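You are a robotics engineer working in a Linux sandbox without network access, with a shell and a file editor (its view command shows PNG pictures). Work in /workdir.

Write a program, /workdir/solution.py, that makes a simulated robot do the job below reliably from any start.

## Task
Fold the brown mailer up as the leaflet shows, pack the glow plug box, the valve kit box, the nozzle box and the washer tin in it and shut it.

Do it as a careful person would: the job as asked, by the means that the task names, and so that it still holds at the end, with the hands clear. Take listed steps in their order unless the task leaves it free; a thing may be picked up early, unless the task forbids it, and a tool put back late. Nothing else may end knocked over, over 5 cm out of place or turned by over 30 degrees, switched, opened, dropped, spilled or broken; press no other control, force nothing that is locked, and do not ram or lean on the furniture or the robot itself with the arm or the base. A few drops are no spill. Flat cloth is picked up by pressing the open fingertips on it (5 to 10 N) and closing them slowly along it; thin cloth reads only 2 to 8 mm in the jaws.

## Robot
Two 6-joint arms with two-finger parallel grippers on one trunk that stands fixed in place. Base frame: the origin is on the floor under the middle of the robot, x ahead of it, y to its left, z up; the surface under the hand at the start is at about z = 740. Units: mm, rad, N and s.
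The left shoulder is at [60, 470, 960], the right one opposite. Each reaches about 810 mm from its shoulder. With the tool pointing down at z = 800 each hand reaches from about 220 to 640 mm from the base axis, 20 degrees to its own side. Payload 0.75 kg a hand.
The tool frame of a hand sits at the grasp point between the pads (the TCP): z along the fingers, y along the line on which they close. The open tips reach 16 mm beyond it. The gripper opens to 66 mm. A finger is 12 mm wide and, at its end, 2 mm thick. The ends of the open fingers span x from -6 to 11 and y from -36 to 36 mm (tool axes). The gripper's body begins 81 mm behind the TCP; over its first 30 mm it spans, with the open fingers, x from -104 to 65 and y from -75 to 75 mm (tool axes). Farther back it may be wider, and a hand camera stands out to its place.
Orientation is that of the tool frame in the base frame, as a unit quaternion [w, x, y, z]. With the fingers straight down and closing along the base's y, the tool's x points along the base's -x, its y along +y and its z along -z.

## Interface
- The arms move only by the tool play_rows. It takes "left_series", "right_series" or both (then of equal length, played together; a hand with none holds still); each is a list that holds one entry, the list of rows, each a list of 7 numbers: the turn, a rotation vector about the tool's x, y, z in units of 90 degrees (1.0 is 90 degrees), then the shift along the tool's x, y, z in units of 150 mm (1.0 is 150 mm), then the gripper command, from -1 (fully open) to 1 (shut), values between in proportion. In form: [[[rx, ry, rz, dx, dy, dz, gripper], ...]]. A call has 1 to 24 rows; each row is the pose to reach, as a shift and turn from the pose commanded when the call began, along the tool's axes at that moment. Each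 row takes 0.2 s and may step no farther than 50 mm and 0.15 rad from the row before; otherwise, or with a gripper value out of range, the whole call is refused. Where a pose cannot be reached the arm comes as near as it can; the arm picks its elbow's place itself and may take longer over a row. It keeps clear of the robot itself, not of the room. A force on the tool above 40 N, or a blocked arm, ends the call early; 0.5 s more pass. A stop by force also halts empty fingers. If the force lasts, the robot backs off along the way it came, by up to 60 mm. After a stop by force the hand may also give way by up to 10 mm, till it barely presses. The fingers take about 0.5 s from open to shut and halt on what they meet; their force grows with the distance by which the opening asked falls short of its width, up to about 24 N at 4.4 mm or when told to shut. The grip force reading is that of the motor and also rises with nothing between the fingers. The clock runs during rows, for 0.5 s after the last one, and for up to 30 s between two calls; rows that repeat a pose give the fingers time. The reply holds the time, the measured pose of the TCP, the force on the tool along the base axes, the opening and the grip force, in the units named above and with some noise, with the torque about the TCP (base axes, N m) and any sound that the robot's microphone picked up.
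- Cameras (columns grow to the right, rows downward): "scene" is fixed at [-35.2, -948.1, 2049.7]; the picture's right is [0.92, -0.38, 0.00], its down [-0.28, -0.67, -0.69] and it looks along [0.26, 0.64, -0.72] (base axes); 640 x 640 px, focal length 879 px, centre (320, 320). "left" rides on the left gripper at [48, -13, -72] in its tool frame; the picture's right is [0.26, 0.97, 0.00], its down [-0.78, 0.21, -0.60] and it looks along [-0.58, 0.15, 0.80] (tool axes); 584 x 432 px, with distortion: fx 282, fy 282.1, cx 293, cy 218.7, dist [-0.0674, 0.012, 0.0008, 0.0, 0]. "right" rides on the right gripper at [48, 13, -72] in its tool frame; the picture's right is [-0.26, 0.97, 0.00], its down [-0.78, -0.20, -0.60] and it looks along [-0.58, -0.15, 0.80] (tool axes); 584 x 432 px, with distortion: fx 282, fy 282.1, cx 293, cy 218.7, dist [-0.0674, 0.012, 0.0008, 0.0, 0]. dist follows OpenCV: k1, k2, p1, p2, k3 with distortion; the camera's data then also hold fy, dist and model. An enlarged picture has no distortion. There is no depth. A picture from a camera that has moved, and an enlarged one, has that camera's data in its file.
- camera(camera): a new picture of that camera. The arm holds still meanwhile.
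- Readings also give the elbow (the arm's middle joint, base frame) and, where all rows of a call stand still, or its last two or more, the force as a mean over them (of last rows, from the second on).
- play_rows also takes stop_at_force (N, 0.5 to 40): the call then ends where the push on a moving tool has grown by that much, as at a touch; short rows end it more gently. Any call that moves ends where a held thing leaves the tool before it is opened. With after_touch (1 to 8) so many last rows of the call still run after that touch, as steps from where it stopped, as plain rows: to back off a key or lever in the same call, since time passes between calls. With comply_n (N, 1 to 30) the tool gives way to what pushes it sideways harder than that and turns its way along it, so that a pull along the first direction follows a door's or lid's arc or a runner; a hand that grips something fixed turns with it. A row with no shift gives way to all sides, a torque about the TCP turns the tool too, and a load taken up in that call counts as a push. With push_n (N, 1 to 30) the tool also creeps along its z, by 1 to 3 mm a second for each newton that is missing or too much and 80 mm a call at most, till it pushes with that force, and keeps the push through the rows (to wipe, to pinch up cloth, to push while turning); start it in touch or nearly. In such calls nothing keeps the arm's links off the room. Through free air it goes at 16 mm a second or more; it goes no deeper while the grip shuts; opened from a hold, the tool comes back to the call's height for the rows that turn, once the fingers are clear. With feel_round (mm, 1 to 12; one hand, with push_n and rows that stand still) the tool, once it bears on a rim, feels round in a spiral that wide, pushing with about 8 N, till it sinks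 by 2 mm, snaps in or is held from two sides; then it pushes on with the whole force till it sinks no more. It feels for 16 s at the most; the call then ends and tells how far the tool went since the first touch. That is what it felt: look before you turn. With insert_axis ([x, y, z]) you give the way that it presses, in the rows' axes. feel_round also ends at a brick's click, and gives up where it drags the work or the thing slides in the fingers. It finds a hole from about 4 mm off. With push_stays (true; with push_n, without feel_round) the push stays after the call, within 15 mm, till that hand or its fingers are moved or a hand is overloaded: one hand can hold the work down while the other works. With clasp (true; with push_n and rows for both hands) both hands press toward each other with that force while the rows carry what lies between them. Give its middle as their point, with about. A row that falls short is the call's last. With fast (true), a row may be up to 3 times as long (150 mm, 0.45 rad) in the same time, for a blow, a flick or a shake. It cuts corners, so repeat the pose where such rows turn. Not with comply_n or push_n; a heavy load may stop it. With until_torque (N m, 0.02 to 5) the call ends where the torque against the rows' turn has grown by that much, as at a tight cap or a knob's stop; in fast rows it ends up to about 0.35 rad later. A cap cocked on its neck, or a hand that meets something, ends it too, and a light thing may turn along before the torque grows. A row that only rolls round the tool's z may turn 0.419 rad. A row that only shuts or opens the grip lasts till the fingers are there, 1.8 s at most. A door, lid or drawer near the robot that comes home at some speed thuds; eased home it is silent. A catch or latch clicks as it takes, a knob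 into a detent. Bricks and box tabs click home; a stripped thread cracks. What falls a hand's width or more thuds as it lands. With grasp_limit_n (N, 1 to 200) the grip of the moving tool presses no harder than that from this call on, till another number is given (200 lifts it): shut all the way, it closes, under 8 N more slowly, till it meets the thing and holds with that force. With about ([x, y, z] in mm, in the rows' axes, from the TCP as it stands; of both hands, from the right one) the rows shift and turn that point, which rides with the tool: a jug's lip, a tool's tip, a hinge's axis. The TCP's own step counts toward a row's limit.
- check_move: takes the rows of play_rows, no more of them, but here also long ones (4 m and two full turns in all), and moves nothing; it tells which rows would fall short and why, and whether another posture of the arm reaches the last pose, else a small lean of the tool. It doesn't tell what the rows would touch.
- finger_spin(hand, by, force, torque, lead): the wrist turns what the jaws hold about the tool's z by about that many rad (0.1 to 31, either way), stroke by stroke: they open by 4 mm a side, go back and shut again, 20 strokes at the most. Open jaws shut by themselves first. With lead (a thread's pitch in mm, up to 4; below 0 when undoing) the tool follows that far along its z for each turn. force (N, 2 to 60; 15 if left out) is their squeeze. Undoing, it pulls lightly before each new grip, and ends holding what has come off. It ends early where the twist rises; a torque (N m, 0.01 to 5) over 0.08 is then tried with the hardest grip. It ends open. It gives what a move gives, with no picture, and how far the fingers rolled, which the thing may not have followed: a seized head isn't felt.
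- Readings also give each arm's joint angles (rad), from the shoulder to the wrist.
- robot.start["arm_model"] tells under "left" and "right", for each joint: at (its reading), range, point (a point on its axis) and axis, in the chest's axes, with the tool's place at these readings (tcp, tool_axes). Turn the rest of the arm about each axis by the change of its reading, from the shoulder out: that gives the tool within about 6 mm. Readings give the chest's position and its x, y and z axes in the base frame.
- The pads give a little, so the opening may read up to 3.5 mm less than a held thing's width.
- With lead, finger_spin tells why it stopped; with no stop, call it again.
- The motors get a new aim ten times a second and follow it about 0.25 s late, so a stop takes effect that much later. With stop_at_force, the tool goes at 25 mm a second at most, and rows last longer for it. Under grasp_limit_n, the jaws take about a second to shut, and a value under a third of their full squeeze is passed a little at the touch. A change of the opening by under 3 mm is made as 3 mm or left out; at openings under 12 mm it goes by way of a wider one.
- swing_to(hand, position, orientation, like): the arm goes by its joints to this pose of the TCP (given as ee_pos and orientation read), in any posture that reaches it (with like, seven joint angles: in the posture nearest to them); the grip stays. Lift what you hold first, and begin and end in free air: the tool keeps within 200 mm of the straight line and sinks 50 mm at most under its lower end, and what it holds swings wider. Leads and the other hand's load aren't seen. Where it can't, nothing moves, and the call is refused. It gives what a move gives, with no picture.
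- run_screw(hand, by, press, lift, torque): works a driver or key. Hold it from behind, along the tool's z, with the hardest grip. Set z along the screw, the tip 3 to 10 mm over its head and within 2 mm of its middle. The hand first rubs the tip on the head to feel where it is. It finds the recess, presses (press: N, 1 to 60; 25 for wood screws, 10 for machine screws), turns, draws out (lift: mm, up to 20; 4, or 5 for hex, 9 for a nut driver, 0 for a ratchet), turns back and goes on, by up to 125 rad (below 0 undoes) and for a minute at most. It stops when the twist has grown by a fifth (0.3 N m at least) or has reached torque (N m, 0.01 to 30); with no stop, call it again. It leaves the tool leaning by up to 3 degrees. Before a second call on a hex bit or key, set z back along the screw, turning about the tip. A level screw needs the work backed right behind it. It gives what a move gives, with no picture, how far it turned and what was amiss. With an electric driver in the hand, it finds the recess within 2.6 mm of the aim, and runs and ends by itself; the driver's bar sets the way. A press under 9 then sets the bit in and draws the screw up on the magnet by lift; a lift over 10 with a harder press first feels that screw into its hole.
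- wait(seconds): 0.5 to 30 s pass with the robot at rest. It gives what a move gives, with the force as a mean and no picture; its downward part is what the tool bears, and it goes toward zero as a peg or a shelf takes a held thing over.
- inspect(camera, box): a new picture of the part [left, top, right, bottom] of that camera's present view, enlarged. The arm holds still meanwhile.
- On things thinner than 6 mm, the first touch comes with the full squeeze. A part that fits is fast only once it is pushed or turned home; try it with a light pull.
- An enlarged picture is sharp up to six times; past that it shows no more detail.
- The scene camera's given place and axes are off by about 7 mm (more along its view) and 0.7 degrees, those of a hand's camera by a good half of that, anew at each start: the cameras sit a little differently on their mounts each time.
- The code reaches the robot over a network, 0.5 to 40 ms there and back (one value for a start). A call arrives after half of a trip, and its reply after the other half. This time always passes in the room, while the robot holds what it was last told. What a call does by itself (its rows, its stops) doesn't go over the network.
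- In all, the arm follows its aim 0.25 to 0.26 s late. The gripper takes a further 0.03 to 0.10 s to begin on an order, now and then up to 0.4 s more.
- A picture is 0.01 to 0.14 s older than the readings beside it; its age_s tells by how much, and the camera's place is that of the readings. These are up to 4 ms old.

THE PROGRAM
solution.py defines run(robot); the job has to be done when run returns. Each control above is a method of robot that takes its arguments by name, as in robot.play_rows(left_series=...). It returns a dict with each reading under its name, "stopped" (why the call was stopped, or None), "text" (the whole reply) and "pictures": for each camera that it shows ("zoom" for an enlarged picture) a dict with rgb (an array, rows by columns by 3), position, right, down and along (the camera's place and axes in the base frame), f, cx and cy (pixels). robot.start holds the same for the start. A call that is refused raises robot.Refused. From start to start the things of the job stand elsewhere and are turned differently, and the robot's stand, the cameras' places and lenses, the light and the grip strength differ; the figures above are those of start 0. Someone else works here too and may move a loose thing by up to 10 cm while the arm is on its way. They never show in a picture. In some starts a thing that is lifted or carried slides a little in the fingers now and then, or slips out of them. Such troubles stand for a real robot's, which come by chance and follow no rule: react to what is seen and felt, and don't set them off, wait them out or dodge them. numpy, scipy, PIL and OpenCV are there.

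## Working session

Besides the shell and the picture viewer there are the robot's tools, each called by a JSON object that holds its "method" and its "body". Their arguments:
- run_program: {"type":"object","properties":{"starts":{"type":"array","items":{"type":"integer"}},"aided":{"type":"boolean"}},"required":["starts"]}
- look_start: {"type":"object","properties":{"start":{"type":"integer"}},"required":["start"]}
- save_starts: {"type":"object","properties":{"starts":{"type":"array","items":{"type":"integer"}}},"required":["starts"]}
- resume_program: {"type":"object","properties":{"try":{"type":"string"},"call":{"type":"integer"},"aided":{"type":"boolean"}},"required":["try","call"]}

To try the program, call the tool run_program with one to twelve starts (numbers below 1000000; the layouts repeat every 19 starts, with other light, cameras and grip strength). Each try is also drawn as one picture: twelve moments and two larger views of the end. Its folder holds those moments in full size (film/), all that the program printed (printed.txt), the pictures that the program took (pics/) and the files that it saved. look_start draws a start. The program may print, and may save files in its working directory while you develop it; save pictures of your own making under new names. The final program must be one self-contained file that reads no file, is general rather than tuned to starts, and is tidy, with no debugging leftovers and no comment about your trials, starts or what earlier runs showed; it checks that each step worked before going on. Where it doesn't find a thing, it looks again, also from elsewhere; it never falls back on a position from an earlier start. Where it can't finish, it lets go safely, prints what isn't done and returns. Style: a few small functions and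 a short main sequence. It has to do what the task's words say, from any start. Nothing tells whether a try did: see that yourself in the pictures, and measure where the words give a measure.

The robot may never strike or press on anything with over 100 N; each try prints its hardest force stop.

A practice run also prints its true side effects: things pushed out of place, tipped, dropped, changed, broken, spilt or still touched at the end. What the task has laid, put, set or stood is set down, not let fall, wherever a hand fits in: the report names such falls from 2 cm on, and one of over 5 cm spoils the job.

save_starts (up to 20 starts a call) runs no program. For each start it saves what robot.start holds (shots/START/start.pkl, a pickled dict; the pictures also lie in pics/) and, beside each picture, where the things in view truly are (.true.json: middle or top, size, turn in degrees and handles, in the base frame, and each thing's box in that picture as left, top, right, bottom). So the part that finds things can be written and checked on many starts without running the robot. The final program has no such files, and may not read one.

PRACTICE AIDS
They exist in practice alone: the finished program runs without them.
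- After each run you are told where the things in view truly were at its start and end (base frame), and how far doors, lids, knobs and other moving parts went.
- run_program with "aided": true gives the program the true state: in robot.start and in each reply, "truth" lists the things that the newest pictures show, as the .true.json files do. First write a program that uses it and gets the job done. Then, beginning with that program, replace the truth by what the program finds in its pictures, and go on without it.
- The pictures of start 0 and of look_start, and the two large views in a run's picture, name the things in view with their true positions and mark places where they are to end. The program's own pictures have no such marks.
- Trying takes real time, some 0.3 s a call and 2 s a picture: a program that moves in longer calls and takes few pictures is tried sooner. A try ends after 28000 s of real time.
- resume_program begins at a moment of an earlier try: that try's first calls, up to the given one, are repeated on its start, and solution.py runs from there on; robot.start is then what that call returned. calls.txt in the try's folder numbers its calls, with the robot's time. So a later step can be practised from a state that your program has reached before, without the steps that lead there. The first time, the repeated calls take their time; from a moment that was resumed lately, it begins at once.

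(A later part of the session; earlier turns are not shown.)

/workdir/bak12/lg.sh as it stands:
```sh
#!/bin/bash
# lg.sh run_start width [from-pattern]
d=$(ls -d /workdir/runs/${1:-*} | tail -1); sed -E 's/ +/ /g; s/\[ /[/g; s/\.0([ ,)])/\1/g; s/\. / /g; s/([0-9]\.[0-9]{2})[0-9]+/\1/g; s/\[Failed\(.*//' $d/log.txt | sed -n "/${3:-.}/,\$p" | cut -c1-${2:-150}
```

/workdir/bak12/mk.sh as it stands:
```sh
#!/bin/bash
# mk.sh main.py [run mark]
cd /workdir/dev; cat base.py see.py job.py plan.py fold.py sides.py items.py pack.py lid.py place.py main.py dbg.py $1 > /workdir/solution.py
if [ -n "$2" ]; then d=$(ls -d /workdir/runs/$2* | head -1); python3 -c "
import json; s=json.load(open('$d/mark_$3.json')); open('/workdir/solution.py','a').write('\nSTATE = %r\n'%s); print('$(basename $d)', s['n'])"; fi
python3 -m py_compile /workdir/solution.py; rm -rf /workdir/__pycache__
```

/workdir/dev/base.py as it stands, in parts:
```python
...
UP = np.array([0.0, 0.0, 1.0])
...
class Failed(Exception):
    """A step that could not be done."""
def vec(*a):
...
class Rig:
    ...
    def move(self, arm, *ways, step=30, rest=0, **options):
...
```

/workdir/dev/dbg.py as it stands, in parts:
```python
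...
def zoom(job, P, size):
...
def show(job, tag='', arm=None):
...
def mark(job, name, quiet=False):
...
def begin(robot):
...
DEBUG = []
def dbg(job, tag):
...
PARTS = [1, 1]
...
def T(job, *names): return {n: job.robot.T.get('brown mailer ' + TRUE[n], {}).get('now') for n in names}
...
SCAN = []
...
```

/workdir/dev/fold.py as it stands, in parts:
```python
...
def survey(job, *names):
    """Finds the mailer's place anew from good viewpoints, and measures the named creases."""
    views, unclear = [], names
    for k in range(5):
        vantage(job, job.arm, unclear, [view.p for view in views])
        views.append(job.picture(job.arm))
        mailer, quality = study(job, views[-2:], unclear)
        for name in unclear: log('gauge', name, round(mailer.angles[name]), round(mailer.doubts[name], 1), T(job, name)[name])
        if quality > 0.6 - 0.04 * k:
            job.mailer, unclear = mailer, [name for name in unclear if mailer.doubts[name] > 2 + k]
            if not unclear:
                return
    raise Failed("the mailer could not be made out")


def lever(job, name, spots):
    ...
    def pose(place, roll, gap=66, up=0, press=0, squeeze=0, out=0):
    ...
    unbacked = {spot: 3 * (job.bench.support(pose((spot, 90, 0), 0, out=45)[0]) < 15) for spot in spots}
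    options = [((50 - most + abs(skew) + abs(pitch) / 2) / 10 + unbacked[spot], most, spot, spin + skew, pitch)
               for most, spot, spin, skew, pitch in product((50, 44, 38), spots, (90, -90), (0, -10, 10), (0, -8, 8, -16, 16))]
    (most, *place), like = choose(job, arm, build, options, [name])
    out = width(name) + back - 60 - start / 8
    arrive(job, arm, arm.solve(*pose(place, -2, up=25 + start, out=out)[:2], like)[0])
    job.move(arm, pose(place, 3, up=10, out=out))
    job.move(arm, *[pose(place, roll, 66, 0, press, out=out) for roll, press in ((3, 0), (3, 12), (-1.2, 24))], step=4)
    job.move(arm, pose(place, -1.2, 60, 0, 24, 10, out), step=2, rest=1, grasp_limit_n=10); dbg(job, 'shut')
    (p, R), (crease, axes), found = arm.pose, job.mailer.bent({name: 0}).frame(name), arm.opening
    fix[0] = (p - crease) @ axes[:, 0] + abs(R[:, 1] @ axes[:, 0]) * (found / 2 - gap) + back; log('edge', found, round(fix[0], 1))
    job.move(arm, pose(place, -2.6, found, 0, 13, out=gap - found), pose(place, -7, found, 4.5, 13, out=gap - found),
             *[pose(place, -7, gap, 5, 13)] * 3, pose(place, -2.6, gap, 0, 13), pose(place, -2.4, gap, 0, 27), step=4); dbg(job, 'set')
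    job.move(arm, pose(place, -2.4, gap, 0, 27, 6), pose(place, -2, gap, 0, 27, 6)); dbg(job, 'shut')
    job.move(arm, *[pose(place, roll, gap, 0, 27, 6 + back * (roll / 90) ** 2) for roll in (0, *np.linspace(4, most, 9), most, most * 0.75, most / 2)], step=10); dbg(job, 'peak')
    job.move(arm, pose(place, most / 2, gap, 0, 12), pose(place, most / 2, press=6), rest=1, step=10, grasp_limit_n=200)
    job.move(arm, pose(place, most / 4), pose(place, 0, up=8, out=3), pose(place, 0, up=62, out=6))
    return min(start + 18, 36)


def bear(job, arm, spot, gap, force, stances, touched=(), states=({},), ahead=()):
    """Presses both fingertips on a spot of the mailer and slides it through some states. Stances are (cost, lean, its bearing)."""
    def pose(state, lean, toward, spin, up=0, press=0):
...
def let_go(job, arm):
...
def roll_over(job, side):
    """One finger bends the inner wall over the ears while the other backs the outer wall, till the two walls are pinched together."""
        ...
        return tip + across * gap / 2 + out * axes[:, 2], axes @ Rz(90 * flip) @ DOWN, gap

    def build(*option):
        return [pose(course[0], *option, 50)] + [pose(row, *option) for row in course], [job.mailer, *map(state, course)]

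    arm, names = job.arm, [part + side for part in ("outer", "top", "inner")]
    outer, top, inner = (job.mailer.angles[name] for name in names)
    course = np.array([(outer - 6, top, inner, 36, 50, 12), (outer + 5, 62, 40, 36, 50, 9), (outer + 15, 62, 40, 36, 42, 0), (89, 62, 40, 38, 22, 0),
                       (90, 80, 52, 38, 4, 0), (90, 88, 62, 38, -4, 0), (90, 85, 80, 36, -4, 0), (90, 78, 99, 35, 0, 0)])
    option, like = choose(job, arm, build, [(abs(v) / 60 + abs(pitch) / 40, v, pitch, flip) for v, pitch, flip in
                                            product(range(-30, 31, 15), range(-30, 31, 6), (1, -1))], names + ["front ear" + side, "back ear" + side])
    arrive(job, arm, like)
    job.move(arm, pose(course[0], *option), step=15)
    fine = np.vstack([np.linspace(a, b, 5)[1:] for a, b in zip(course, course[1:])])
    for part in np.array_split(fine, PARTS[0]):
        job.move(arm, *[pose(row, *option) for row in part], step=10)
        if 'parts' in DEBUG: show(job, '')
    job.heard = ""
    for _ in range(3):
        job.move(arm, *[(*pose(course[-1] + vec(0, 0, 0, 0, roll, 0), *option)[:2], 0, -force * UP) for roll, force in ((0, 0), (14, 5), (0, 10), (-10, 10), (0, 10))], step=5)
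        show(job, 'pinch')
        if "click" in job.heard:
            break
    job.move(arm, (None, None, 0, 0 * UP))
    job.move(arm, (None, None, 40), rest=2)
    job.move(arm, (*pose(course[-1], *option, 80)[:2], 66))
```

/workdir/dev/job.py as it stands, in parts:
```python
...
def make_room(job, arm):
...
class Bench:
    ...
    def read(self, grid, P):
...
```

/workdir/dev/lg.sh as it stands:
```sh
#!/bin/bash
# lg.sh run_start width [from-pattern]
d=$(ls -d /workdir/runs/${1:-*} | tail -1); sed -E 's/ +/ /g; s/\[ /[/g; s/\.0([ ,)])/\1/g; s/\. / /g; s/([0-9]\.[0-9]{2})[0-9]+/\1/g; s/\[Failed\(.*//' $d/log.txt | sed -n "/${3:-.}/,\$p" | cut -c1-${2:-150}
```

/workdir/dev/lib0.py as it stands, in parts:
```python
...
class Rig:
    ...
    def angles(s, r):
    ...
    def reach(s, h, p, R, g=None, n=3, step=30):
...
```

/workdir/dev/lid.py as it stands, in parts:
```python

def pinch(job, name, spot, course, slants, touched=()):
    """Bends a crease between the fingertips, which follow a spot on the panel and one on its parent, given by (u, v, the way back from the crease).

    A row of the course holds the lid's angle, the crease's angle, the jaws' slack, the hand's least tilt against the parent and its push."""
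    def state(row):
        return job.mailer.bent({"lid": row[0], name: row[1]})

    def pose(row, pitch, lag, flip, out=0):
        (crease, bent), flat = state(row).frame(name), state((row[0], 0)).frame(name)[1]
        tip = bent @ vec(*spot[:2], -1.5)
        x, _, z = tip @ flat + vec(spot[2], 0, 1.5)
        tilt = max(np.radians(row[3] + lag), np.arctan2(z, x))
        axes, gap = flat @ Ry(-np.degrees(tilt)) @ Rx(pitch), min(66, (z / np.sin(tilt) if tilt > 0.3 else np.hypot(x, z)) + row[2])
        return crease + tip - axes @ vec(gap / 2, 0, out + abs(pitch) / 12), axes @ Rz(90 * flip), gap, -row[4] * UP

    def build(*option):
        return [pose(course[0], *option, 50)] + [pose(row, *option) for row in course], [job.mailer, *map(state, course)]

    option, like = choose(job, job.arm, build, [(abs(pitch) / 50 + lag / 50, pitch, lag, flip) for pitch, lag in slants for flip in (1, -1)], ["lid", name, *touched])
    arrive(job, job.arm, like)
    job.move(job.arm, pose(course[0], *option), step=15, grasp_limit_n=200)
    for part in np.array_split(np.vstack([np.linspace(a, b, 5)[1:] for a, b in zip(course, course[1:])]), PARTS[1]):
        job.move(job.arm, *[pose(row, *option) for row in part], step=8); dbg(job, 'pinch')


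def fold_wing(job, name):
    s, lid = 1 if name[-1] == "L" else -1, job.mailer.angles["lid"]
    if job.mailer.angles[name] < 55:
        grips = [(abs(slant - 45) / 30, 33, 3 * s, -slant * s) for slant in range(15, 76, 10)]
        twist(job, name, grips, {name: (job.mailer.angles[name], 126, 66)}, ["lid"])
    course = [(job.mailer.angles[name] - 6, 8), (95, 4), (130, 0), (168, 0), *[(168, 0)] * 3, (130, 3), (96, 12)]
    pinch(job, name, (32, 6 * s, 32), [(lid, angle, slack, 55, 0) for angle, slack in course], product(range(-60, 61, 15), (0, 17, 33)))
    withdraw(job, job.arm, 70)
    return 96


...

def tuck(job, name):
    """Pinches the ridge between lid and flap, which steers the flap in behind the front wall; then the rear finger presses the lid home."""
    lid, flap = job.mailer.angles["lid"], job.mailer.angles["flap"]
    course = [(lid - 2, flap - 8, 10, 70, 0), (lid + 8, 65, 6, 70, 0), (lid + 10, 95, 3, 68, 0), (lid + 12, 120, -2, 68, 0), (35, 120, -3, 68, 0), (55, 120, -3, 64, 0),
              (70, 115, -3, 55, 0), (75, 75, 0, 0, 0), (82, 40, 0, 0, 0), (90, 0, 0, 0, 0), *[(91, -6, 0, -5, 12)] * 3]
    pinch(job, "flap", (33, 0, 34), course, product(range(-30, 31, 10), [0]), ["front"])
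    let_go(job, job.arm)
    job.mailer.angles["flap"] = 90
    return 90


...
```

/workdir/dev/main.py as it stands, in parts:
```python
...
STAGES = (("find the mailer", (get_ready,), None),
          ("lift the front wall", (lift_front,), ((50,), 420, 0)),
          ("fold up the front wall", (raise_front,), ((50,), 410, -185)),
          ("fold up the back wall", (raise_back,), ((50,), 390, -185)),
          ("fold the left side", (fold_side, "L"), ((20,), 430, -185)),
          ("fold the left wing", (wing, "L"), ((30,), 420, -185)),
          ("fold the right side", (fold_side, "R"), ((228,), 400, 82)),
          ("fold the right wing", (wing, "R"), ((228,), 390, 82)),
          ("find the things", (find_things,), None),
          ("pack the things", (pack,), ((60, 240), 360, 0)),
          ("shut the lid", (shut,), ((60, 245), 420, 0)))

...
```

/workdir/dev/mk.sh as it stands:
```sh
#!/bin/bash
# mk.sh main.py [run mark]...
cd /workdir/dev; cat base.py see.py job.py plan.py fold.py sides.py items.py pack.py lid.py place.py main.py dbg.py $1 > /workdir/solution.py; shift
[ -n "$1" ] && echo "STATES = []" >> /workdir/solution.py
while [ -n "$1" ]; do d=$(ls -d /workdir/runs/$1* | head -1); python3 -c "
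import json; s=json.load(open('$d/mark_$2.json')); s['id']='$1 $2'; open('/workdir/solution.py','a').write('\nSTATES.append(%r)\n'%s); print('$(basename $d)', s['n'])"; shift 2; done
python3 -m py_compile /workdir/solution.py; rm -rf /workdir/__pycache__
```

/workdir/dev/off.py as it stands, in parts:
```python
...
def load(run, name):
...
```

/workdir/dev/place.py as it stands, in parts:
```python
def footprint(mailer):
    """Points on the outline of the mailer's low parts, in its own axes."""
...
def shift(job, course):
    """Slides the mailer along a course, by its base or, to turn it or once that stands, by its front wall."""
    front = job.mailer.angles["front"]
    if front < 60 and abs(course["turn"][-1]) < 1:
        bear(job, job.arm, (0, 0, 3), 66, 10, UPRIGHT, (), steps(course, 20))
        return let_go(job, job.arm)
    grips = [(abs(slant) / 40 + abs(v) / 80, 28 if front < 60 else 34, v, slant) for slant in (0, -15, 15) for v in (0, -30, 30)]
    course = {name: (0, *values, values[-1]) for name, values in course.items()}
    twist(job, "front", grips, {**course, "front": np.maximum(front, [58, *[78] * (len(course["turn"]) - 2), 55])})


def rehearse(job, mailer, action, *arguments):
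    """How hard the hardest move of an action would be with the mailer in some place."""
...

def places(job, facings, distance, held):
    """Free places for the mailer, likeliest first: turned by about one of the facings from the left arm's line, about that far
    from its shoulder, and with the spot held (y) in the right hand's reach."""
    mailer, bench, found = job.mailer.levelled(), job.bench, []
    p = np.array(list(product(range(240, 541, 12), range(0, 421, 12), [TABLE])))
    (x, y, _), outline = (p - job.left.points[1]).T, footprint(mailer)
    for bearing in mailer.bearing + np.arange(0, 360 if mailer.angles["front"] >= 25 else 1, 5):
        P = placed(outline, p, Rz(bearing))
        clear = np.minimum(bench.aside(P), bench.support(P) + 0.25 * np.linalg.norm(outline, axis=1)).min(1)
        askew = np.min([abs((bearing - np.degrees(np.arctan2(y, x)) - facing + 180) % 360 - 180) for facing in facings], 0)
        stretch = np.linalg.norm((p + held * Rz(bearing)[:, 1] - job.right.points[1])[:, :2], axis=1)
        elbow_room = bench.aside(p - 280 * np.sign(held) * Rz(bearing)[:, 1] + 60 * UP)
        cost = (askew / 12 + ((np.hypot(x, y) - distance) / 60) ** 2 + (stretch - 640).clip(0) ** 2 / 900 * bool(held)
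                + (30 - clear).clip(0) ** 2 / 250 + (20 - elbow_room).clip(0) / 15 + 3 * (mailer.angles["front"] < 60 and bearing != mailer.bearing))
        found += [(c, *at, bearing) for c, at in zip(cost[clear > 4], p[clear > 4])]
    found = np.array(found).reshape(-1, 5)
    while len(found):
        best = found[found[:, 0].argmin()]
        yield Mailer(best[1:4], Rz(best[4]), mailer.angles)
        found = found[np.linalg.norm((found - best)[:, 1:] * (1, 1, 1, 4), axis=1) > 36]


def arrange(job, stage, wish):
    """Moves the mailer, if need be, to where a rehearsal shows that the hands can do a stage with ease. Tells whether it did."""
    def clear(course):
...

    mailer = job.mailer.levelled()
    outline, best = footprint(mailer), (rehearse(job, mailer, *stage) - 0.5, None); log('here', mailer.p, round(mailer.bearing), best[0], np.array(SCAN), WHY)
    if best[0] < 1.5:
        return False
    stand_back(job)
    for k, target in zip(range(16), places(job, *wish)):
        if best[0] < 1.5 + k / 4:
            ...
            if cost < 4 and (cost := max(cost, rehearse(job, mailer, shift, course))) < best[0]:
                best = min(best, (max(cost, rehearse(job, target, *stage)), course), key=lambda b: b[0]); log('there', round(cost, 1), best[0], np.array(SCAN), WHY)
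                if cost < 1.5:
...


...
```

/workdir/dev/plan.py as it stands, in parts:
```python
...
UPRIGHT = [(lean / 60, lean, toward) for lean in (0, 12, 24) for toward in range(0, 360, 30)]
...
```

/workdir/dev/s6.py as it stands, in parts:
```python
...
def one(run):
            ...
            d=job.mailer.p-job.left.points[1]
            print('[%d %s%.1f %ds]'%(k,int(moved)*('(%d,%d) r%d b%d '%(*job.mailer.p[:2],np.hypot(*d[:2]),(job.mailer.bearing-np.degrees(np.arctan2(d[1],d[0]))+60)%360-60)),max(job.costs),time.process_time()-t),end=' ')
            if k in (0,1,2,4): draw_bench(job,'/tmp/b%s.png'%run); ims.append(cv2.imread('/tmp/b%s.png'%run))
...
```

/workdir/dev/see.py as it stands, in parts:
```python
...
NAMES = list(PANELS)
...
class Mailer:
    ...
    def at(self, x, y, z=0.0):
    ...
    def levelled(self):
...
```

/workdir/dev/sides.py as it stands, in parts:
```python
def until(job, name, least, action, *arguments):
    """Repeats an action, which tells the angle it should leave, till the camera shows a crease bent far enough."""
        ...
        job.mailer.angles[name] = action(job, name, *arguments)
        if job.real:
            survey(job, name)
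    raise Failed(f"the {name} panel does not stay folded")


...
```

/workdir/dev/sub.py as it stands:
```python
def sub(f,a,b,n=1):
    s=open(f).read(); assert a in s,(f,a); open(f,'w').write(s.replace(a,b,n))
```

```bash
cd /workdir/dev; cat > e_.py <<'EOF'
from sub import sub
sub('fold.py',"for roll in (0, *np.linspace(4, most, 9), most, most * 0.75, most / 2)], step=10); dbg(job, 'peak')\n    job.move(arm, pose(place, most / 2, gap, 0, 12), pose(place, most / 2, press=6), rest=1, step=10, grasp_limit_n=200)\n    job.move(arm, pose(place, most / 4), pose(place, 0, up=8, out=3), pose(place, 0, up=62, out=6))",
 "for roll in (0, *np.linspace(4, most, 9), most)],\n             pose(place, most - 5, gap, 0, 22, 6), pose(place, most - 10, press=15), pose(place, most / 2, press=6), step=10); dbg(job, 'peak')\n    job.move(arm, pose(place, most / 4), pose(place, 0, up=8, out=3), pose(place, 0, up=62, out=6), grasp_limit_n=200)")
sub('fold.py',"rest=1, grasp_limit_n=10)","rest=1, grasp_limit_n=9)")
s=open('sides.py').read()
a=s.index('''    job.heard = ""'''); b=s.index("    job.move(arm, (None, None, 40), rest=2)")
s=s[:a]+'''    job.heard = ""
    for grip, roll in STROKES:
        stroke = lambda u, gap, force: (*pose((90, 80, 100, u, roll, 0), *option)[:2], gap, -force * UP)
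        job.move(arm, (None, None, 18, 0 * UP), stroke(32, 18, 0), step=8); tab(job, 'up')
        if 'tab' in DEBUG:
            job.move(arm, stroke(35, 18, 12), step=3, grasp_limit_n=grip); tab(job, 'a')
            job.move(arm, stroke(37, 0, 16), stroke(41, 0, 2 * grip), step=3); tab(job, 'b')
            job.move(arm, stroke(47, 0, 2 * grip), step=3); tab(job, 'c')
        else: job.move(arm, stroke(35, 18, 12), stroke(37, 0, 16), stroke(47, 0, 2 * grip), step=2.5, rest=1, grasp_limit_n=grip); tab(job, 'down')
        if "click" in job.heard:
            break
    job.move(arm, (None, None, 0, 0 * UP))
'''+s[b:]
s=s.replace("(90, 88, 62, 38, -4, 0), (90, 85, 80, 36, -4, 0), (90, 78, 99, 35, 0, 0)","(90, 88, 62, 36, -4, 0), (90, 82, 84, 32, -4, 0)").replace("job.move(arm, (None, None, 40), rest=2)","job.move(arm, (None, None, 40), rest=2, grasp_limit_n=200); tab(job, 'free')")
open('sides.py','w').write(s)
open('dbg.py','a').write('''STROKES = [(10, -2), (13, -7), (10, 3), (13, -12)]
def tab(job, tag):
    if not job.real: return
    s = 'R' if job.locked else 'L'; o, t, i, f, b = [x or 0 for x in T(job, *[n + s for n in ('outer', 'top', 'inner', 'front ear', 'back ear')]).values()]
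    a = np.radians(np.cumsum([o, t, i])); L = vec(58, 7, 59)
    show(job, '%s %.1f %.1f %.1f tab %.1f %.1f ears %.0f %.0f' % (tag, o, t, i, 93 + L @ np.cos(a), 1.5 + L @ np.sin(a), f, b))
''')
EOF
python3 e_.py; cat > m24.py <<'EOF'
def run(robot):
    job = begin(robot); DEBUG.extend(['tab'])
    roll_over(job, 'L')
EOF
./mk.sh m24.py 087_start22 330
```

```text
087_start22 330Traceback (most recent call last):
  File "/workdir/dev/e_.py", line 6, in <module>
    a=s.index('''    job.heard = ""'''); b=s.index("    job.move(arm, (None, None, 40), rest=2)")
ValueError: substring not found
```

{"method": "resume_program", "body": {"try": "087_start22", "call": 330, "aided": true}}

```text
start 22: the program ran to its end; ended at 875 s after 13 calls; force stops 1, the hardest at 40 N; side effects: mailer right inner is still touched; picture: runs/091_start22/film.png
truly, at the start (base frame, mm): brown mailer middle [403.0, 209.0, 741.0], turned -68.0 degrees; glow plug box middle [603.0, -98.0, 762.0], turned -75.0 degrees; brown mailer inside top [407.0, 211.0, 743.0], turned -68.0 degrees; valve kit box middle [534.0, -82.0, 761.0], turned -75.0 degrees; nozzle box middle [419.0, -99.0, 762.0], turned -81.0 degrees; washer tin middle [485.0, -167.0, 761.0], turned -78.0 degrees; brown mailer front wall middle [327.0, 178.0, 741.0], turned to 0.0 degrees (shut 90.0, open 0.0); brown mailer right front ear middle [370.0, 73.0, 741.0], turned to -0.0 degrees (shut 90.0, open 0.0); brown mailer right outer wall middle [449.0, 96.0, 741.0], turned to -0.0 degrees (shut 90.0, open 0.0); brown mailer right wall top middle [461.0, 66.0, 741.0], turned to 0.0 degrees (shut 90.0, open 0.0); brown mailer back wall middle [481.0, 240.0, 741.0], turned to -0.0 degrees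 (shut 90.0, open 0.0); brown mailer right back ear middle [522.0, 134.0, 741.0], turned to 0.0 degrees (shut 90.0, open 0.0); brown mailer left front ear middle [285.0, 284.0, 741.0], turned to -0.0 degrees (shut 90.0, open 0.0); brown mailer right inner wall middle [473.0, 36.0, 741.0], turned to 0.0 degrees (shut 90.0, open 0.0); brown mailer left outer wall middle [358.0, 323.0, 741.0], turned to -0.0 degrees (shut 90.0, open 0.0); brown mailer left back ear middle [437.0, 345.0, 741.0], turned to 0.0 degrees (shut 90.0, open 0.0)
truly, at the end (base frame, mm): brown mailer middle [449.0, 173.0, 742.0], turned -119.0 degrees; glow plug box middle [603.0, -98.0, 762.0], turned -75.0 degrees; brown mailer inside top [452.0, 171.0, 744.0], turned -119.0 degrees; valve kit box middle [534.0, -82.0, 761.0], turned -75.0 degrees; nozzle box middle [419.0, -99.0, 762.0], turned -81.0 degrees; washer tin middle [485.0, -167.0, 761.0], turned -78.0 degrees; brown mailer right inner wall middle [359.0, 9.0, 741.0], turned to 0.6 degrees (shut 90.0, open 0.0); brown mailer right wall top middle [374.0, 37.0, 742.0], turned to 0.7 degrees (shut 90.0, open 0.0); brown mailer left inner wall middle [498.0, 263.0, 804.0], turned to 64.2 degrees (shut 90.0, open 0.0); brown mailer right outer wall middle [390.0, 65.0, 742.0], turned to -1.6 degrees (shut 90.0, open 0.0); brown mailer left front ear middle [463.0, 269.0, 772.0], turned to 86.8 degrees (shut 90.0, open 0.0); brown mailer left wall top middle [511.0, 286.0, 790.0], turned to 43.9 degrees (shut 90.0, open 0.0); brown mailer right front ear middle [343.0, 101.0, 770.0], turned to -0.8 degrees (shut 90.0, open 0.0); brown mailer right back ear middle [445.0, 45.0, 770.0], turned to -0.8 degrees (shut 90.0, open 0.0);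 brown mailer left outer wall middle [502.0, 271.0, 764.0], turned to 51.4 degrees (shut 90.0, open 0.0); brown mailer left lid wing middle [559.0, 231.0, 851.0], turned to -1.3 degrees (shut 90.0, open 0.0)
truly, parts that move: brown mailer front wall turns from 90 (shut) to 0 (open) degrees: 0 at the start, 0 to 139.3 on the way, 82.8 at the end; brown mailer right front ear turns from 90 (shut) to 0 (open) degrees: -0 at the start, -6.7 to -0 on the way, -0.8 at the end; brown mailer right outer wall turns from 90 (shut) to 0 (open) degrees: -0 at the start, -1.6 to 2.4 on the way, -1.6 at the end; brown mailer right wall top turns from 90 (shut) to 0 (open) degrees: 0 at the start, -0.3 to 1.5 on the way, 0.7 at the end; brown mailer back wall turns from 90 (shut) to 0 (open) degrees: -0 at the start, -1 to 139.3 on the way, 81.7 at the end; brown mailer right back ear turns from 90 (shut) to 0 (open) degrees: 0 at the start, -6.7 to 0.2 on the way, -0.8 at the end; brown mailer left front ear turns from 90 (shut) to 0 (open) degrees: -0 at the start, -6.7 to 153 on the way, 86.8 at the end; brown mailer right inner wall turns from 90 (shut) to 0 (open) degrees: 0 at the start, -0.1 to 0.9 on the way, 0.6 at the end
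```

```bash
cd /workdir/dev; ./lg.sh "091*" 190 | grep -Ev "^(@|go|look| #)" | sed -E 's/ T \[.*op/ op/; s/tips \[[^]]*\]//'; tail -n +8 /tmp/s10.txt
```

```text
state 087_start22 330
choose 1.45 [15, -24, -1]
pinch 862.4  [-12.1 85.7 29.9] err [2.9 1.2 3.8] F [-2.8 -0.8 7.7] op 8.2 32.8
pinch 866.9  [-13.6 86 29.3] err [1.5 1.4 3.2] F [-2 -1.1 6.7] op 8.2 33.1
pinch 871.5  [-13.6 85.9 28.4] err [1.4 1.4 2.4] F [0.8 -0.8 6.9] op 8.2 33.0
stage 4 range(-70, 21, 10) x 330 370 410 450 490
  20 aaaaa3eedd aaaaee5h55 aaaeee2h55 ahi55ee2h5 cchh5ee2hd
  90 aaaaa3eedd aaaa125edd aaaee1ehe5 aeeeee12h5 dde55ee2hi
 160 aaaaa3eedd aaaa225eed aaai122eed aeee1125he ddeeee122h
 230 aaaaa35edd aaaa225eed aaai2225ed ah11i222ee dde1i112ea
 300 aaaaaiiedd aaaai255ed aaa1i225ea aa11i222aa aah11i1aaa
 360 aaaaaiieea aaaa2ii5aa aaaa3iaaaa aaaaaaaaaa aaaaaaaaaa
stage 2 range(-60, 61, 10) x 330 370 410 450 490
  20 aaaa111111111 aaa1111111111 aa0000000001a 20000000001aa 0000000000aaa
  90 aaaa11111100a aaa111100001a aa000000001aa 10000000001aa 0000000001aaa
 160 aaaa11111001a aaa11110001aa aa000000002aa 2100000001aaa 000000001aaaa
 230 aaaa1111101aa aaa1111001aaa aa00000002aaa 400000001aaaa 00000001aaaaa
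 300 aaaa111112aaa aaa111101aaaa aa100001aaaaa a100000aaaaaa a10000aaaaaaa
 360 aaaa2112aaaaa aaa2112aaaaaa aaa32aaaaaaaa aaaaaaaaaaaaa aaaaaaaaaaaaa
stage 6 range(140, 241, 10) x 330 370 410 450 490
  20 aa11114bbba 22211114baa 54333fffaaa bbbfffffaaa bbbbbbbaaaa
  90 aa11114bbaa 11111114aaa 21111115aaa h222115aaaa bh5433aaaaa
 160 aa10014baaa 1111111aaaa 1111115aaaa h11115aaaaa b2114aaaaaa
 230 a410115aaaa 121114aaaaa 12111aaaaaa h211aaaaaaa h21aaaaaaaa
 300 a4115aaaaaa 111aaaaaaaa aaaaaaaaaaa aaaaaaaaaaa aaaaaaaaaaa
 360 aaaaaaaaaaa aaaaaaaaaaa aaaaaaaaaaa aaaaaaaaaaa aaaaaaaaaaa
```

```bash
cd /workdir/dev; python3 - <<'EOF'
s=open('e_.py').read()
s=s[s.index("s=open('sides.py')"):].replace("sides.py","fold.py")
exec(s)
EOF
./mk.sh m24.py 087_start22 330; grep -c STROKES ../solution.py
```

```text
087_start22 330
2
```

{"method": "resume_program", "body": {"try": "087_start22", "call": 330, "aided": true}}

```text
start 22: the program ran to its end; ended at 881 s after 25 calls; force stops 0; side effects: mailer right inner is still touched; picture: runs/092_start22/film.png
truly, at the start (base frame, mm): brown mailer middle [403.0, 209.0, 741.0], turned -68.0 degrees; glow plug box middle [603.0, -98.0, 762.0], turned -75.0 degrees; brown mailer inside top [407.0, 211.0, 743.0], turned -68.0 degrees; valve kit box middle [534.0, -82.0, 761.0], turned -75.0 degrees; nozzle box middle [419.0, -99.0, 762.0], turned -81.0 degrees; washer tin middle [485.0, -167.0, 761.0], turned -78.0 degrees; brown mailer front wall middle [327.0, 178.0, 741.0], turned to 0.0 degrees (shut 90.0, open 0.0); brown mailer right front ear middle [370.0, 73.0, 741.0], turned to -0.0 degrees (shut 90.0, open 0.0); brown mailer right outer wall middle [449.0, 96.0, 741.0], turned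 to -0.0 degrees (shut 90.0, open 0.0); brown mailer right wall top middle [461.0, 66.0, 741.0], turned to 0.0 degrees (shut 90.0, open 0.0); brown mailer back wall middle [481.0, 240.0, 741.0], turned to -0.0 degrees (shut 90.0, open 0.0); brown mailer right back ear middle [522.0, 134.0, 741.0], turned to 0.0 degrees (shut 90.0, open 0.0); brown mailer left front ear middle [285.0, 284.0, 741.0], turned to -0.0 degrees (shut 90.0, open 0.0); brown mailer right inner wall middle [473.0, 36.0, 741.0], turned to 0.0 degrees (shut 90.0, open 0.0); brown mailer left outer wall middle [358.0, 323.0, 741.0], turned to -0.0 degrees (shut 90.0, open 0.0); brown mailer left back ear middle [437.0, 345.0, 741.0], turned to 0.0 degrees (shut 90.0, open 0.0)
truly, at the end (base frame, mm): brown mailer middle [448.0, 173.0, 742.0], turned -119.0 degrees; glow plug box middle [603.0, -98.0, 762.0], turned -75.0 degrees; valve kit box middle [534.0, -82.0, 761.0], turned -75.0 degrees; nozzle box middle [419.0, -99.0, 762.0], turned -81.0 degrees; washer tin middle [485.0, -167.0, 761.0], turned -78.0 degrees; brown mailer right inner wall middle [359.0, 9.0, 741.0], turned to 0.2 degrees (shut 90.0, open 0.0); brown mailer right wall top middle [374.0, 37.0, 741.0], turned to 0.1 degrees (shut 90.0, open 0.0); brown mailer right outer wall middle [390.0, 66.0, 742.0], turned to -0.4 degrees (shut 90.0, open 0.0); brown mailer left inner wall middle [497.0, 263.0, 803.0], turned to 67.5 degrees (shut 90.0, open 0.0); brown mailer left front ear middle [460.0, 271.0, 774.0], turned to 85.9 degrees (shut 90.0, open 0.0); brown mailer left wall top middle [510.0, 287.0, 790.0], turned to 41.8 degrees (shut 90.0, open 0.0); brown mailer right front ear middle [341.0, 102.0, 769.0], turned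 to -0.9 degrees (shut 90.0, open 0.0); brown mailer right back ear middle [446.0, 46.0, 769.0], turned to -0.8 degrees (shut 90.0, open 0.0); brown mailer left outer wall middle [502.0, 271.0, 764.0], turned to 51.6 degrees (shut 90.0, open 0.0); brown mailer left lid wing middle [560.0, 230.0, 851.0], turned to -1.3 degrees (shut 90.0, open 0.0); brown mailer front wall middle [395.0, 202.0, 770.0], turned to 77.6 degrees (shut 90.0, open 0.0)
truly, parts that move: brown mailer front wall turns from 90 (shut) to 0 (open) degrees: 0 at the start, 0 to 82.9 on the way, 77.6 at the end; brown mailer right front ear turns from 90 (shut) to 0 (open) degrees: -0 at the start, -0.9 to -0 on the way, -0.9 at the end; brown mailer right outer wall turns from 90 (shut) to 0 (open) degrees: -0 at the start, -1.7 to 2.4 on the way, -0.4 at the end; brown mailer right wall top turns from 90 (shut) to 0 (open) degrees: 0 at the start, -0.2 to 1.1 on the way, 0.1 at the end; brown mailer back wall turns from 90 (shut) to 0 (open) degrees: -0 at the start, -0 to 82.2 on the way, 81.7 at the end; brown mailer right back ear turns from 90 (shut) to 0 (open) degrees: 0 at the start, -0.8 to 0 on the way, -0.8 at the end; brown mailer left front ear turns from 90 (shut) to 0 (open) degrees: -0 at the start, -0 to 91.4 on the way, 85.9 at the end; brown mailer right inner wall turns from 90 (shut) to 0 (open) degrees: 0 at the start, 0 to 1 on the way, 0.2 at the end
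```

```bash
cd /workdir/dev; ./lg.sh "092*" 190 | grep -Ev "^(@|go|look| #)" | sed -E 's/ T \[.*op/ op/; s/tips \[[^]]*\]//'
```

```text
state 087_start22 330
choose 1.43 [15, -24, -1]
up 88.9 73.9 93.8 tab 73.8 4.2 ears 89 0 857.5  [-12.7 77.1 30 ] err [2.3 -3.3 1.4] F [-1.5 -2.3 3.5] op 18.2 0.9
a 89 76.5 93.5 tab 76 3.3 ears 89 0 858.5  [-17.6 76.9 19.6] err [-2.6 -3.5 -6.1] F [2.4 -3.5 4.1] op 18.2 1.1
b 89.4 71.7 101.9 tab 79.8 3.2 ears 89 0 859.6  [-18.2 80 16 ] err [-3.2 -2 -3.7] F [-1.3 -2.7 16.9] op 14.9 7.5
c 89.4 71.2 102.9 tab 80.3 3.2 ears 90 0 860.8  [-18.1 80.6 15.9] err [-3.1 -1.8 2.2] F [-9.4 -2.5 26.6] op 14.2 7.8
up 89.3 69.1 102.7 tab 78.1 3.8 ears 89 0 862.3  [-14.9 76.6 27.7] err [0.1 -3.8 -0.6] F [9 0.1 -5.9] op 18.2 0.7
a 89.3 69 102.1 tab 77.4 3.9 ears 89 0 863.2  [-19.4 77.6 19.3] err [-4.5 -2.8 -6 ] F [2.5 -0.7 2.1] op 18.2 1.3
b 90.2 68.9 109.9 tab 85.2 3 ears 90 0 864.4  [-19.7 84.6 18.8] err [-4.9 0.3 -0.9] F [-7.7 -1.1 25.8] op 10.6 11.6
c 90.4 67.7 112.2 tab 86.4 3.1 ears 90 0 866  [-19.2 86 18.4] err [-4.4 1.3 4.6] F [-11.6 -1.5 35.4] op 9.6 16.5
up 89.5 63.9 108.4 tab 78.8 4.2 ears 89 0 867.8  [-15.8 78.1 27.8] err [-0.7 -2.4 -1.1] F [-1.9 -2.7 -5.1] op 18.2 0.8
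a 89.3 63.9 104.9 tab 75.3 4.9 ears 89 0 868.7  [-18 76.9 22.1] err [-3 -3.6 -3.8] F [-3.2 -0.5 3.3] op 18.2 0.1
b 90.1 65.5 114.3 tab 86.4 3.4 ears 90 0 869.9  [-20.5 85.4 12.7] err [-5.5 0.5 -7 ] F [-2.8 -1.1 16.4] op 9.2 15.1
c 90.1 65.3 114.5 tab 86.4 3.4 ears 90 0 871.1  [-20.3 85.5 12.7] err [-5.3 0.6 -1 ] F [-11.1 -0.8 25.3] op 9.2 14.3
up 89.6 64.6 108.8 tab 79.9 4 ears 89 0 873.6  [-15.4 78.5 27.5] err [-0.5 -2.3 -0.4] F [5.3 0.3 -4.5] op 17.8 0.6
a 90.5 64.5 109.6 tab 80.6 3.7 ears 91 0 874.5  [-18.3 79.5 19.7] err [-3.4 -1 -5.3] F [-0.7 0.5 2.8] op 18.2 2.1
b 90.4 65.7 114.1 tab 86.4 3.3 ears 90 0 876.3  [-17.7 85.7 14.1] err [-2.9 2.5 -5.4] F [-1.1 0.9 19 ] op 12.9 12.3
c 90.4 66 113.9 tab 86.5 3.3 ears 90 0 877.4  [-16.7 85.4 12.8] err [-1.9 2.4 -0.6] F [-4.6 0.7 22.5] op 13.2 13.3
free 88.8 61.3 99.7 tab 67.8 7.6 ears 89 0 880.1  [-14 67.8 10.3] err [0.9 -1.8 -0.2] F [-3.8 0.8 3.9] op 40.3 0.1
```

```bash
cd /workdir/dev; python3 - <<'EOF'
s=open('fold.py').read()
a=s.index('''    for grip, roll in STROKES'''); b=s.index('''        if "click" in job.heard:''')
s=s[:a]+'''    stroke = lambda roll, gap, force: (*pose((90, 80, 100, 33, roll, 0), *option)[:2], gap, -force * UP)
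    for first, last, force in STROKES:
        job.move(arm, (None, None, 18, 0 * UP), stroke(first, 18, 0), step=8); tab(job, 'up')
        job.move(arm, stroke(first, 0, 0), stroke(0, 0, force), step=8); tab(job, 'a')
        for roll in np.linspace(0, last, 5)[1:]:
            job.move(arm, stroke(roll, 0, force), step=8); tab(job, 'r%d' % roll)
'''+s[b:]
open('fold.py','w').write(s)
from sub import sub
sub('dbg.py','STROKES = [(10, -2), (13, -7), (10, 3), (13, -12)]','STROKES = [(6, -24, 22), (12, -32, 27)]')
EOF
./mk.sh m24.py 087_start22 330
```

```text
087_start22 330
```

{"method": "resume_program", "body": {"try": "087_start22", "call": 330, "aided": true}}

```text
start 22: the program ran to its end; ended at 869 s after 17 calls; force stops 0; side effects: mailer right inner is still touched; picture: runs/093_start22/film.png
truly, at the start (base frame, mm): brown mailer middle [403.0, 209.0, 741.0], turned -68.0 degrees; glow plug box middle [603.0, -98.0, 762.0], turned -75.0 degrees; brown mailer inside top [407.0, 211.0, 743.0], turned -68.0 degrees; valve kit box middle [534.0, -82.0, 761.0], turned -75.0 degrees; nozzle box middle [419.0, -99.0, 762.0], turned -81.0 degrees; washer tin middle [485.0, -167.0, 761.0], turned -78.0 degrees; brown mailer front wall middle [327.0, 178.0, 741.0], turned to 0.0 degrees (shut 90.0, open 0.0); brown mailer right front ear middle [370.0, 73.0, 741.0], turned to -0.0 degrees (shut 90.0, open 0.0); brown mailer right outer wall middle [449.0, 96.0, 741.0], turned to -0.0 degrees (shut 90.0, open 0.0); brown mailer right wall top middle [461.0, 66.0, 741.0], turned to 0.0 degrees (shut 90.0, open 0.0); brown mailer back wall middle [481.0, 240.0, 741.0], turned to -0.0 degrees (shut 90.0, open 0.0); brown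 mailer right back ear middle [522.0, 134.0, 741.0], turned to 0.0 degrees (shut 90.0, open 0.0); brown mailer left front ear middle [285.0, 284.0, 741.0], turned to -0.0 degrees (shut 90.0, open 0.0); brown mailer right inner wall middle [473.0, 36.0, 741.0], turned to 0.0 degrees (shut 90.0, open 0.0); brown mailer left outer wall middle [358.0, 323.0, 741.0], turned to -0.0 degrees (shut 90.0, open 0.0); brown mailer left back ear middle [437.0, 345.0, 741.0], turned to 0.0 degrees (shut 90.0, open 0.0)
truly, at the end (base frame, mm): brown mailer middle [443.0, 177.0, 742.0], turned -116.0 degrees; glow plug box middle [603.0, -98.0, 762.0], turned -75.0 degrees; valve kit box middle [534.0, -82.0, 761.0], turned -75.0 degrees; nozzle box middle [419.0, -99.0, 762.0], turned -81.0 degrees; washer tin middle [485.0, -167.0, 761.0], turned -78.0 degrees; brown mailer right inner wall middle [361.0, 9.0, 741.0], turned to 0.0 degrees (shut 90.0, open 0.0); brown mailer right wall top middle [375.0, 38.0, 742.0], turned to -0.0 degrees (shut 90.0, open 0.0); brown mailer left wall top middle [483.0, 258.0, 800.0], turned to 79.8 degrees (shut 90.0, open 0.0); brown mailer right outer wall middle [389.0, 67.0, 742.0], turned to -0.0 degrees (shut 90.0, open 0.0); brown mailer left front ear middle [455.0, 272.0, 770.0], turned to 89.5 degrees (shut 90.0, open 0.0); brown mailer left inner wall middle [481.0, 254.0, 772.0], turned to 99.4 degrees (shut 90.0, open 0.0); brown mailer right front ear middle [343.0, 99.0, 769.0], turned to -0.8 degrees (shut 90.0, open 0.0); brown mailer left outer wall middle [484.0, 261.0, 771.0], turned to 89.6 degrees (shut 90.0, open 0.0); brown mailer left lid wing middle [541.0, 244.0, 852.0], turned to -1.3 degrees (shut 90.0, open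 0.0); brown mailer right back ear middle [443.0, 50.0, 769.0], turned to -0.8 degrees (shut 90.0, open 0.0); brown mailer front wall middle [394.0, 201.0, 770.0], turned to 87.6 degrees (shut 90.0, open 0.0)
truly, parts that move: brown mailer front wall turns from 90 (shut) to 0 (open) degrees: 0 at the start, 0 to 87.6 on the way, 87.6 at the end; brown mailer right front ear turns from 90 (shut) to 0 (open) degrees: -0 at the start, -0.9 to -0 on the way, -0.8 at the end; brown mailer right outer wall turns from 90 (shut) to 0 (open) degrees: -0 at the start, -0.8 to 0.4 on the way, -0 at the end; brown mailer right wall top turns from 90 (shut) to 0 (open) degrees: 0 at the start, -0.1 to 0.3 on the way, -0 at the end; brown mailer back wall turns from 90 (shut) to 0 (open) degrees: -0 at the start, -0 to 81.7 on the way, 81.7 at the end; brown mailer right back ear turns from 90 (shut) to 0 (open) degrees: 0 at the start, -0.8 to 0 on the way, -0.8 at the end; brown mailer left front ear turns from 90 (shut) to 0 (open) degrees: -0 at the start, -0 to 90 on the way, 89.5 at the end; brown mailer right inner wall turns from 90 (shut) to 0 (open) degrees: 0 at the start, 0 to 0.3 on the way, 0 at the end
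```

```bash
cd /workdir/dev; ./lg.sh "093*" 190 | grep -Ev "^(@|go|look| #)" | sed -E 's/ T \[.*op/ op/; s/tips \[[^]]*\]//'
```

```text
state 087_start22 330
choose 1.43 [15, -24, -1]
 TXT 336 856.7 ['stopped in row 24 (left hand): the held thing left the tool; the commanded pose is now the measured one'] stopped in row 24 (left hand): the held thing left the tool; the co
up 88.9 81.2 86.3 tab 73.3 3.3 ears 89 0 859.3  [-12.2 77.7 31.1] err [2.9 -3.2 3.1] F [-8.2 -2.5 6.3] op 17.2 2.5
a 89.8 72.4 107.8 tab 86.5 2.6 ears 90 0 861.4  [-12.7 85.4 29.5] err [2.3 -0.1 1.8] F [9.6 1.7 11.9] op 8.2 30.9
r-6 90.4 77.4 103 tab 86.6 2 ears 90 0 862.3  [-13.6 84.9 28.7] err [1.3 -0.3 0.9] F [8.2 1.7 11 ] op 8.6 33.0
 TXT 342 863.2 ['heard: click, click'] None
r-12 90.5 79.6 100.8 tab 86.5 1.7 ears 90 0 863.2  [-14.3 84.8 27.6] err [0.5 0.7 -0.2] F [-3.1 2.1 17.3] op 10.9 33.2
r-18 90.5 80.4 100 tab 86.5 1.6 ears 90 0 864.2  [-14.6 84.5 25.6] err [0.1 2.2 -1.6] F [-2.5 3.2 16.4] op 14.9 33.4
r-24 90.5 80.9 99.5 tab 86.5 1.6 ears 90 0 865.6  [-15.1 84.4 23.2] err [-0.5 3.7 -3 ] F [-4.5 4.2 13.1] op 19.1 32.2
free 89.6 79.8 99.4 tab 85.3 1.8 ears 90 0 868.1  [-12.6 71.4 21.1] err [2.1 0.6 -0.7] F [1.7 0.5 0.7] op 40.3 0.0
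```

```bash
cd /workdir/dev; python3 - <<'EOF'
from sub import sub
s=open('fold.py').read()
a=s.index('''    stroke = lambda roll'''); b=s.index('''    job.move(arm, (None, None, 0, 0 * UP))''')
s=s[:a]+'''    for first in (6, 10, 3, 8, 12):
        clicked, rolls = "click" in job.heard, ((first, 18, 0), (first, 0, 0), (0, 0, 22), (-8, 0, 24), (-15, 0, 24))
        job.move(arm, (None, None, 18, 0 * UP), *[(*pose((90, 80, 100, 33, roll, 0), *option)[:2], gap, -force * UP) for roll, gap, force in rolls], step=6, rest=1); tab(job, 'stroke')
        if clicked:
            break
'''+s[b:]
s=s.replace("rest=2, grasp_limit_n=200); tab(job, 'free')","rest=2); tab(job, 'free')")
s=s.replace("    views, unclear = [], names\n    for k in range(5):","    if not job.real:\n        return\n    views, unclear = [], names\n    for k in range(5):").replace("mailer.doubts[name] > 2 + k]","mailer.doubts[name] > 2 + 1.4 * k]")
open('fold.py','w').write(s)
sub('sides.py',"        if job.real:\n            survey(job, name)","        survey(job, name)")
s=open('lid.py').read()
s=s.replace("def pinch(job, name, spot, course, slants, touched=()):","def pinch(job, name, spot, course, slants, grip, touched=()):").replace("step=15, grasp_limit_n=200)","step=15, grasp_limit_n=grip)").replace("(0, 17, 33)))","(0, 17, 33)), 200)")
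s=s[:s.index("def tuck(")]+'''def tuck(job):
    """Pinches the ridge between lid and flap, which steers the flap in behind the front wall; then the rear finger presses the lid home."""
    lid, flap = job.mailer.angles["lid"], job.mailer.angles["flap"]
    bent = min(lid + 10, 42)
    course = [(lid - 2, flap - 8, 10, 70, 0), (bent - 2, max(flap, 65), 6, 70, 0), (bent, 100, 3, 68, 3), (bent + 2, 135, -2, 68, 5), (45, 135, -3, 68, 5), (58, 135, -3, 64, 5),
              (70, 125, -3, 55, 5), (75, 75, 0, 0, 3), (82, 40, 0, 0, 3), (90, 0, 0, 0, 3), *[(91, -6, 0, -5, 14)] * 3]
    pinch(job, "flap", (33, 0, 34), course, product(range(-30, 31, 10), [0]), 8, ["front"])
    let_go(job, job.arm)
    job.mailer.angles.update(flap=90, lid=88)
    survey(job, "lid")


def press_lid(job, name):
    bear(job, job.arm, (-36, 0, 60), 20, 15, UPRIGHT, NAMES)
    let_go(job, job.arm)
    return 90


def shut(job):
    make_room(job, job.arm)
    if job.mailer.angles["lid"] < 64:
        until(job, "flap", 27, fold_flap)
        tuck(job)
    if job.mailer.angles["lid"] < 64:
        job.mailer.angles["flap"] = 60
        raise Failed("the flap did not go in behind the front wall")
    until(job, "lid", 87, press_lid)
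'''
open('lid.py','w').write(s)
s=open('place.py').read()
s=s.replace('''by its base or, to turn it or once that stands, by its front wall."""
    front = job.mailer.angles["front"]
    if front < 60 and abs(course["turn"][-1]) < 1:
        bear(job, job.arm, (0, 0, 3), 66, 10, UPRIGHT''','''by its base or, once that stands, by its front wall."""
    front = job.mailer.angles["front"]
    if front < 60:
        bear(job, job.arm, (0, 0, 3), 66, 13, UPRIGHT''').replace("28 if front < 60 else 34","34").replace('''np.maximum(front, [58, *[78] * (len(course["turn"]) - 2), 55])''','''[front] * len(course["turn"])''')
s=s.replace('''def places(job, facings, distance, held):
    """Free places for the mailer, likeliest first: turned by about one of the facings from the left arm's line, about that far
    from its shoulder, and with the spot held (y) in the right hand's reach."""''','''def places(job, facings, ahead, held):
    """Free places for the mailer, likeliest first: near one of the facings, about that far ahead, and with the spot held (y) in the right hand's reach."""''')
s=s.replace("range(240, 541, 12), range(0, 421, 12)","range(324, 517, 12), range(-24, 397, 12)").replace("(x, y, _), outline = (p - job.left.points[1]).T, footprint","(x, y, _), outline = p.T, footprint")
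s=s.replace('''np.arange(0, 360 if mailer.angles["front"] >= 25 else 1, 5)''',"np.arange(0, 360, 5)").replace("bearing - np.degrees(np.arctan2(y, x)) - facing","bearing - facing")
s=s.replace("(askew / 12 + ((np.hypot(x, y) - distance) / 60) ** 2 + ","(askew / 12 + ((x - ahead) / 45) ** 2 + ((y - 180) / 110) ** 2 + ").replace(''' + 3 * (mailer.angles["front"] < 60 and bearing != mailer.bearing))''',")")
s=s.replace('''    mailer = job.mailer.levelled()
    outline, best = footprint(mailer), (rehearse(job, mailer, *stage) - 0.5, None)''','''    def hardship(m):
        return rehearse(job, m, *stage) + max(0, 372 - m.p[0]) / 20

    mailer = job.mailer.levelled()
    outline, best = footprint(mailer), (hardship(mailer) - 0.5, None)''').replace("max(cost, rehearse(job, target, *stage))","max(cost, hardship(target))").replace("    if best[0] < 1.5:\n        return False","    if best[0] < 1.9:\n        return False")
open('place.py','w').write(s)
s=open('main.py').read()
for a,b in (("((50,), 420, 0)","((10,), 410, -185)"),("((50,), 410, -185)","((10,), 410, -185)"),("((50,), 390, -185)","((12,), 400, -185)"),("((20,), 430, -185)","((-18,), 425, -185)"),("((30,), 420, -185)","((-8,), 400, -185)"),
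  ("((228,), 400, 82)","((172,), 390, 82)"),("((228,), 390, 82)","((172,), 385, 82)"),("((60, 240), 360, 0)","((15, 195), 380, 0)"),("((60, 245), 420, 0)","((15, 200), 400, 0)")):
    assert a in s; s=s.replace(a,b)
open('main.py','w').write(s)
sub('s6.py',"print('[%d %s%.1f %ds]'%(k,int(moved)*('(%d,%d) r%d b%d '%(*job.mailer.p[:2],np.hypot(*d[:2]),(job.mailer.bearing-np.degrees(np.arctan2(d[1],d[0]))+60)%360-60))","print('[%d %s%.1f %ds]'%(k+1,int(moved)*('(%d,%d,%d) '%(*job.mailer.p[:2],job.mailer.bearing))")
EOF
cat > m25.py <<'EOF'
def run(robot):
    job = begin(robot); DEBUG.extend(['pinch']); PARTS[1] = 12
    tuck(job); mark(job, 't')
    zoom(job, job.mailer.at(0, 0, 40), 300)
EOF
./mk.sh m25.py 087_start22 655; python3 - <<'EOF'
exec(open('/workdir/dev/off.py').read())
j=load('087_start22','655'); print(rehearse(j,j.mailer,shut),SCAN,WHY)
j=load('087_start22','330'); print(rehearse(j,j.mailer,roll_over,'L'),SCAN,WHY)
EOF
nohup python3 s6.py '087*' 069_start5 069_start12 086_start15 086_start13 086_start2 086_start11 > /tmp/s6b.txt 2>&1 &
sleep 20; cat /tmp/s6b.txt
```

```text
087_start22 655
0 [np.float64(0.0)] []
1.4273483928663921 [np.float64(1.4)] []
```

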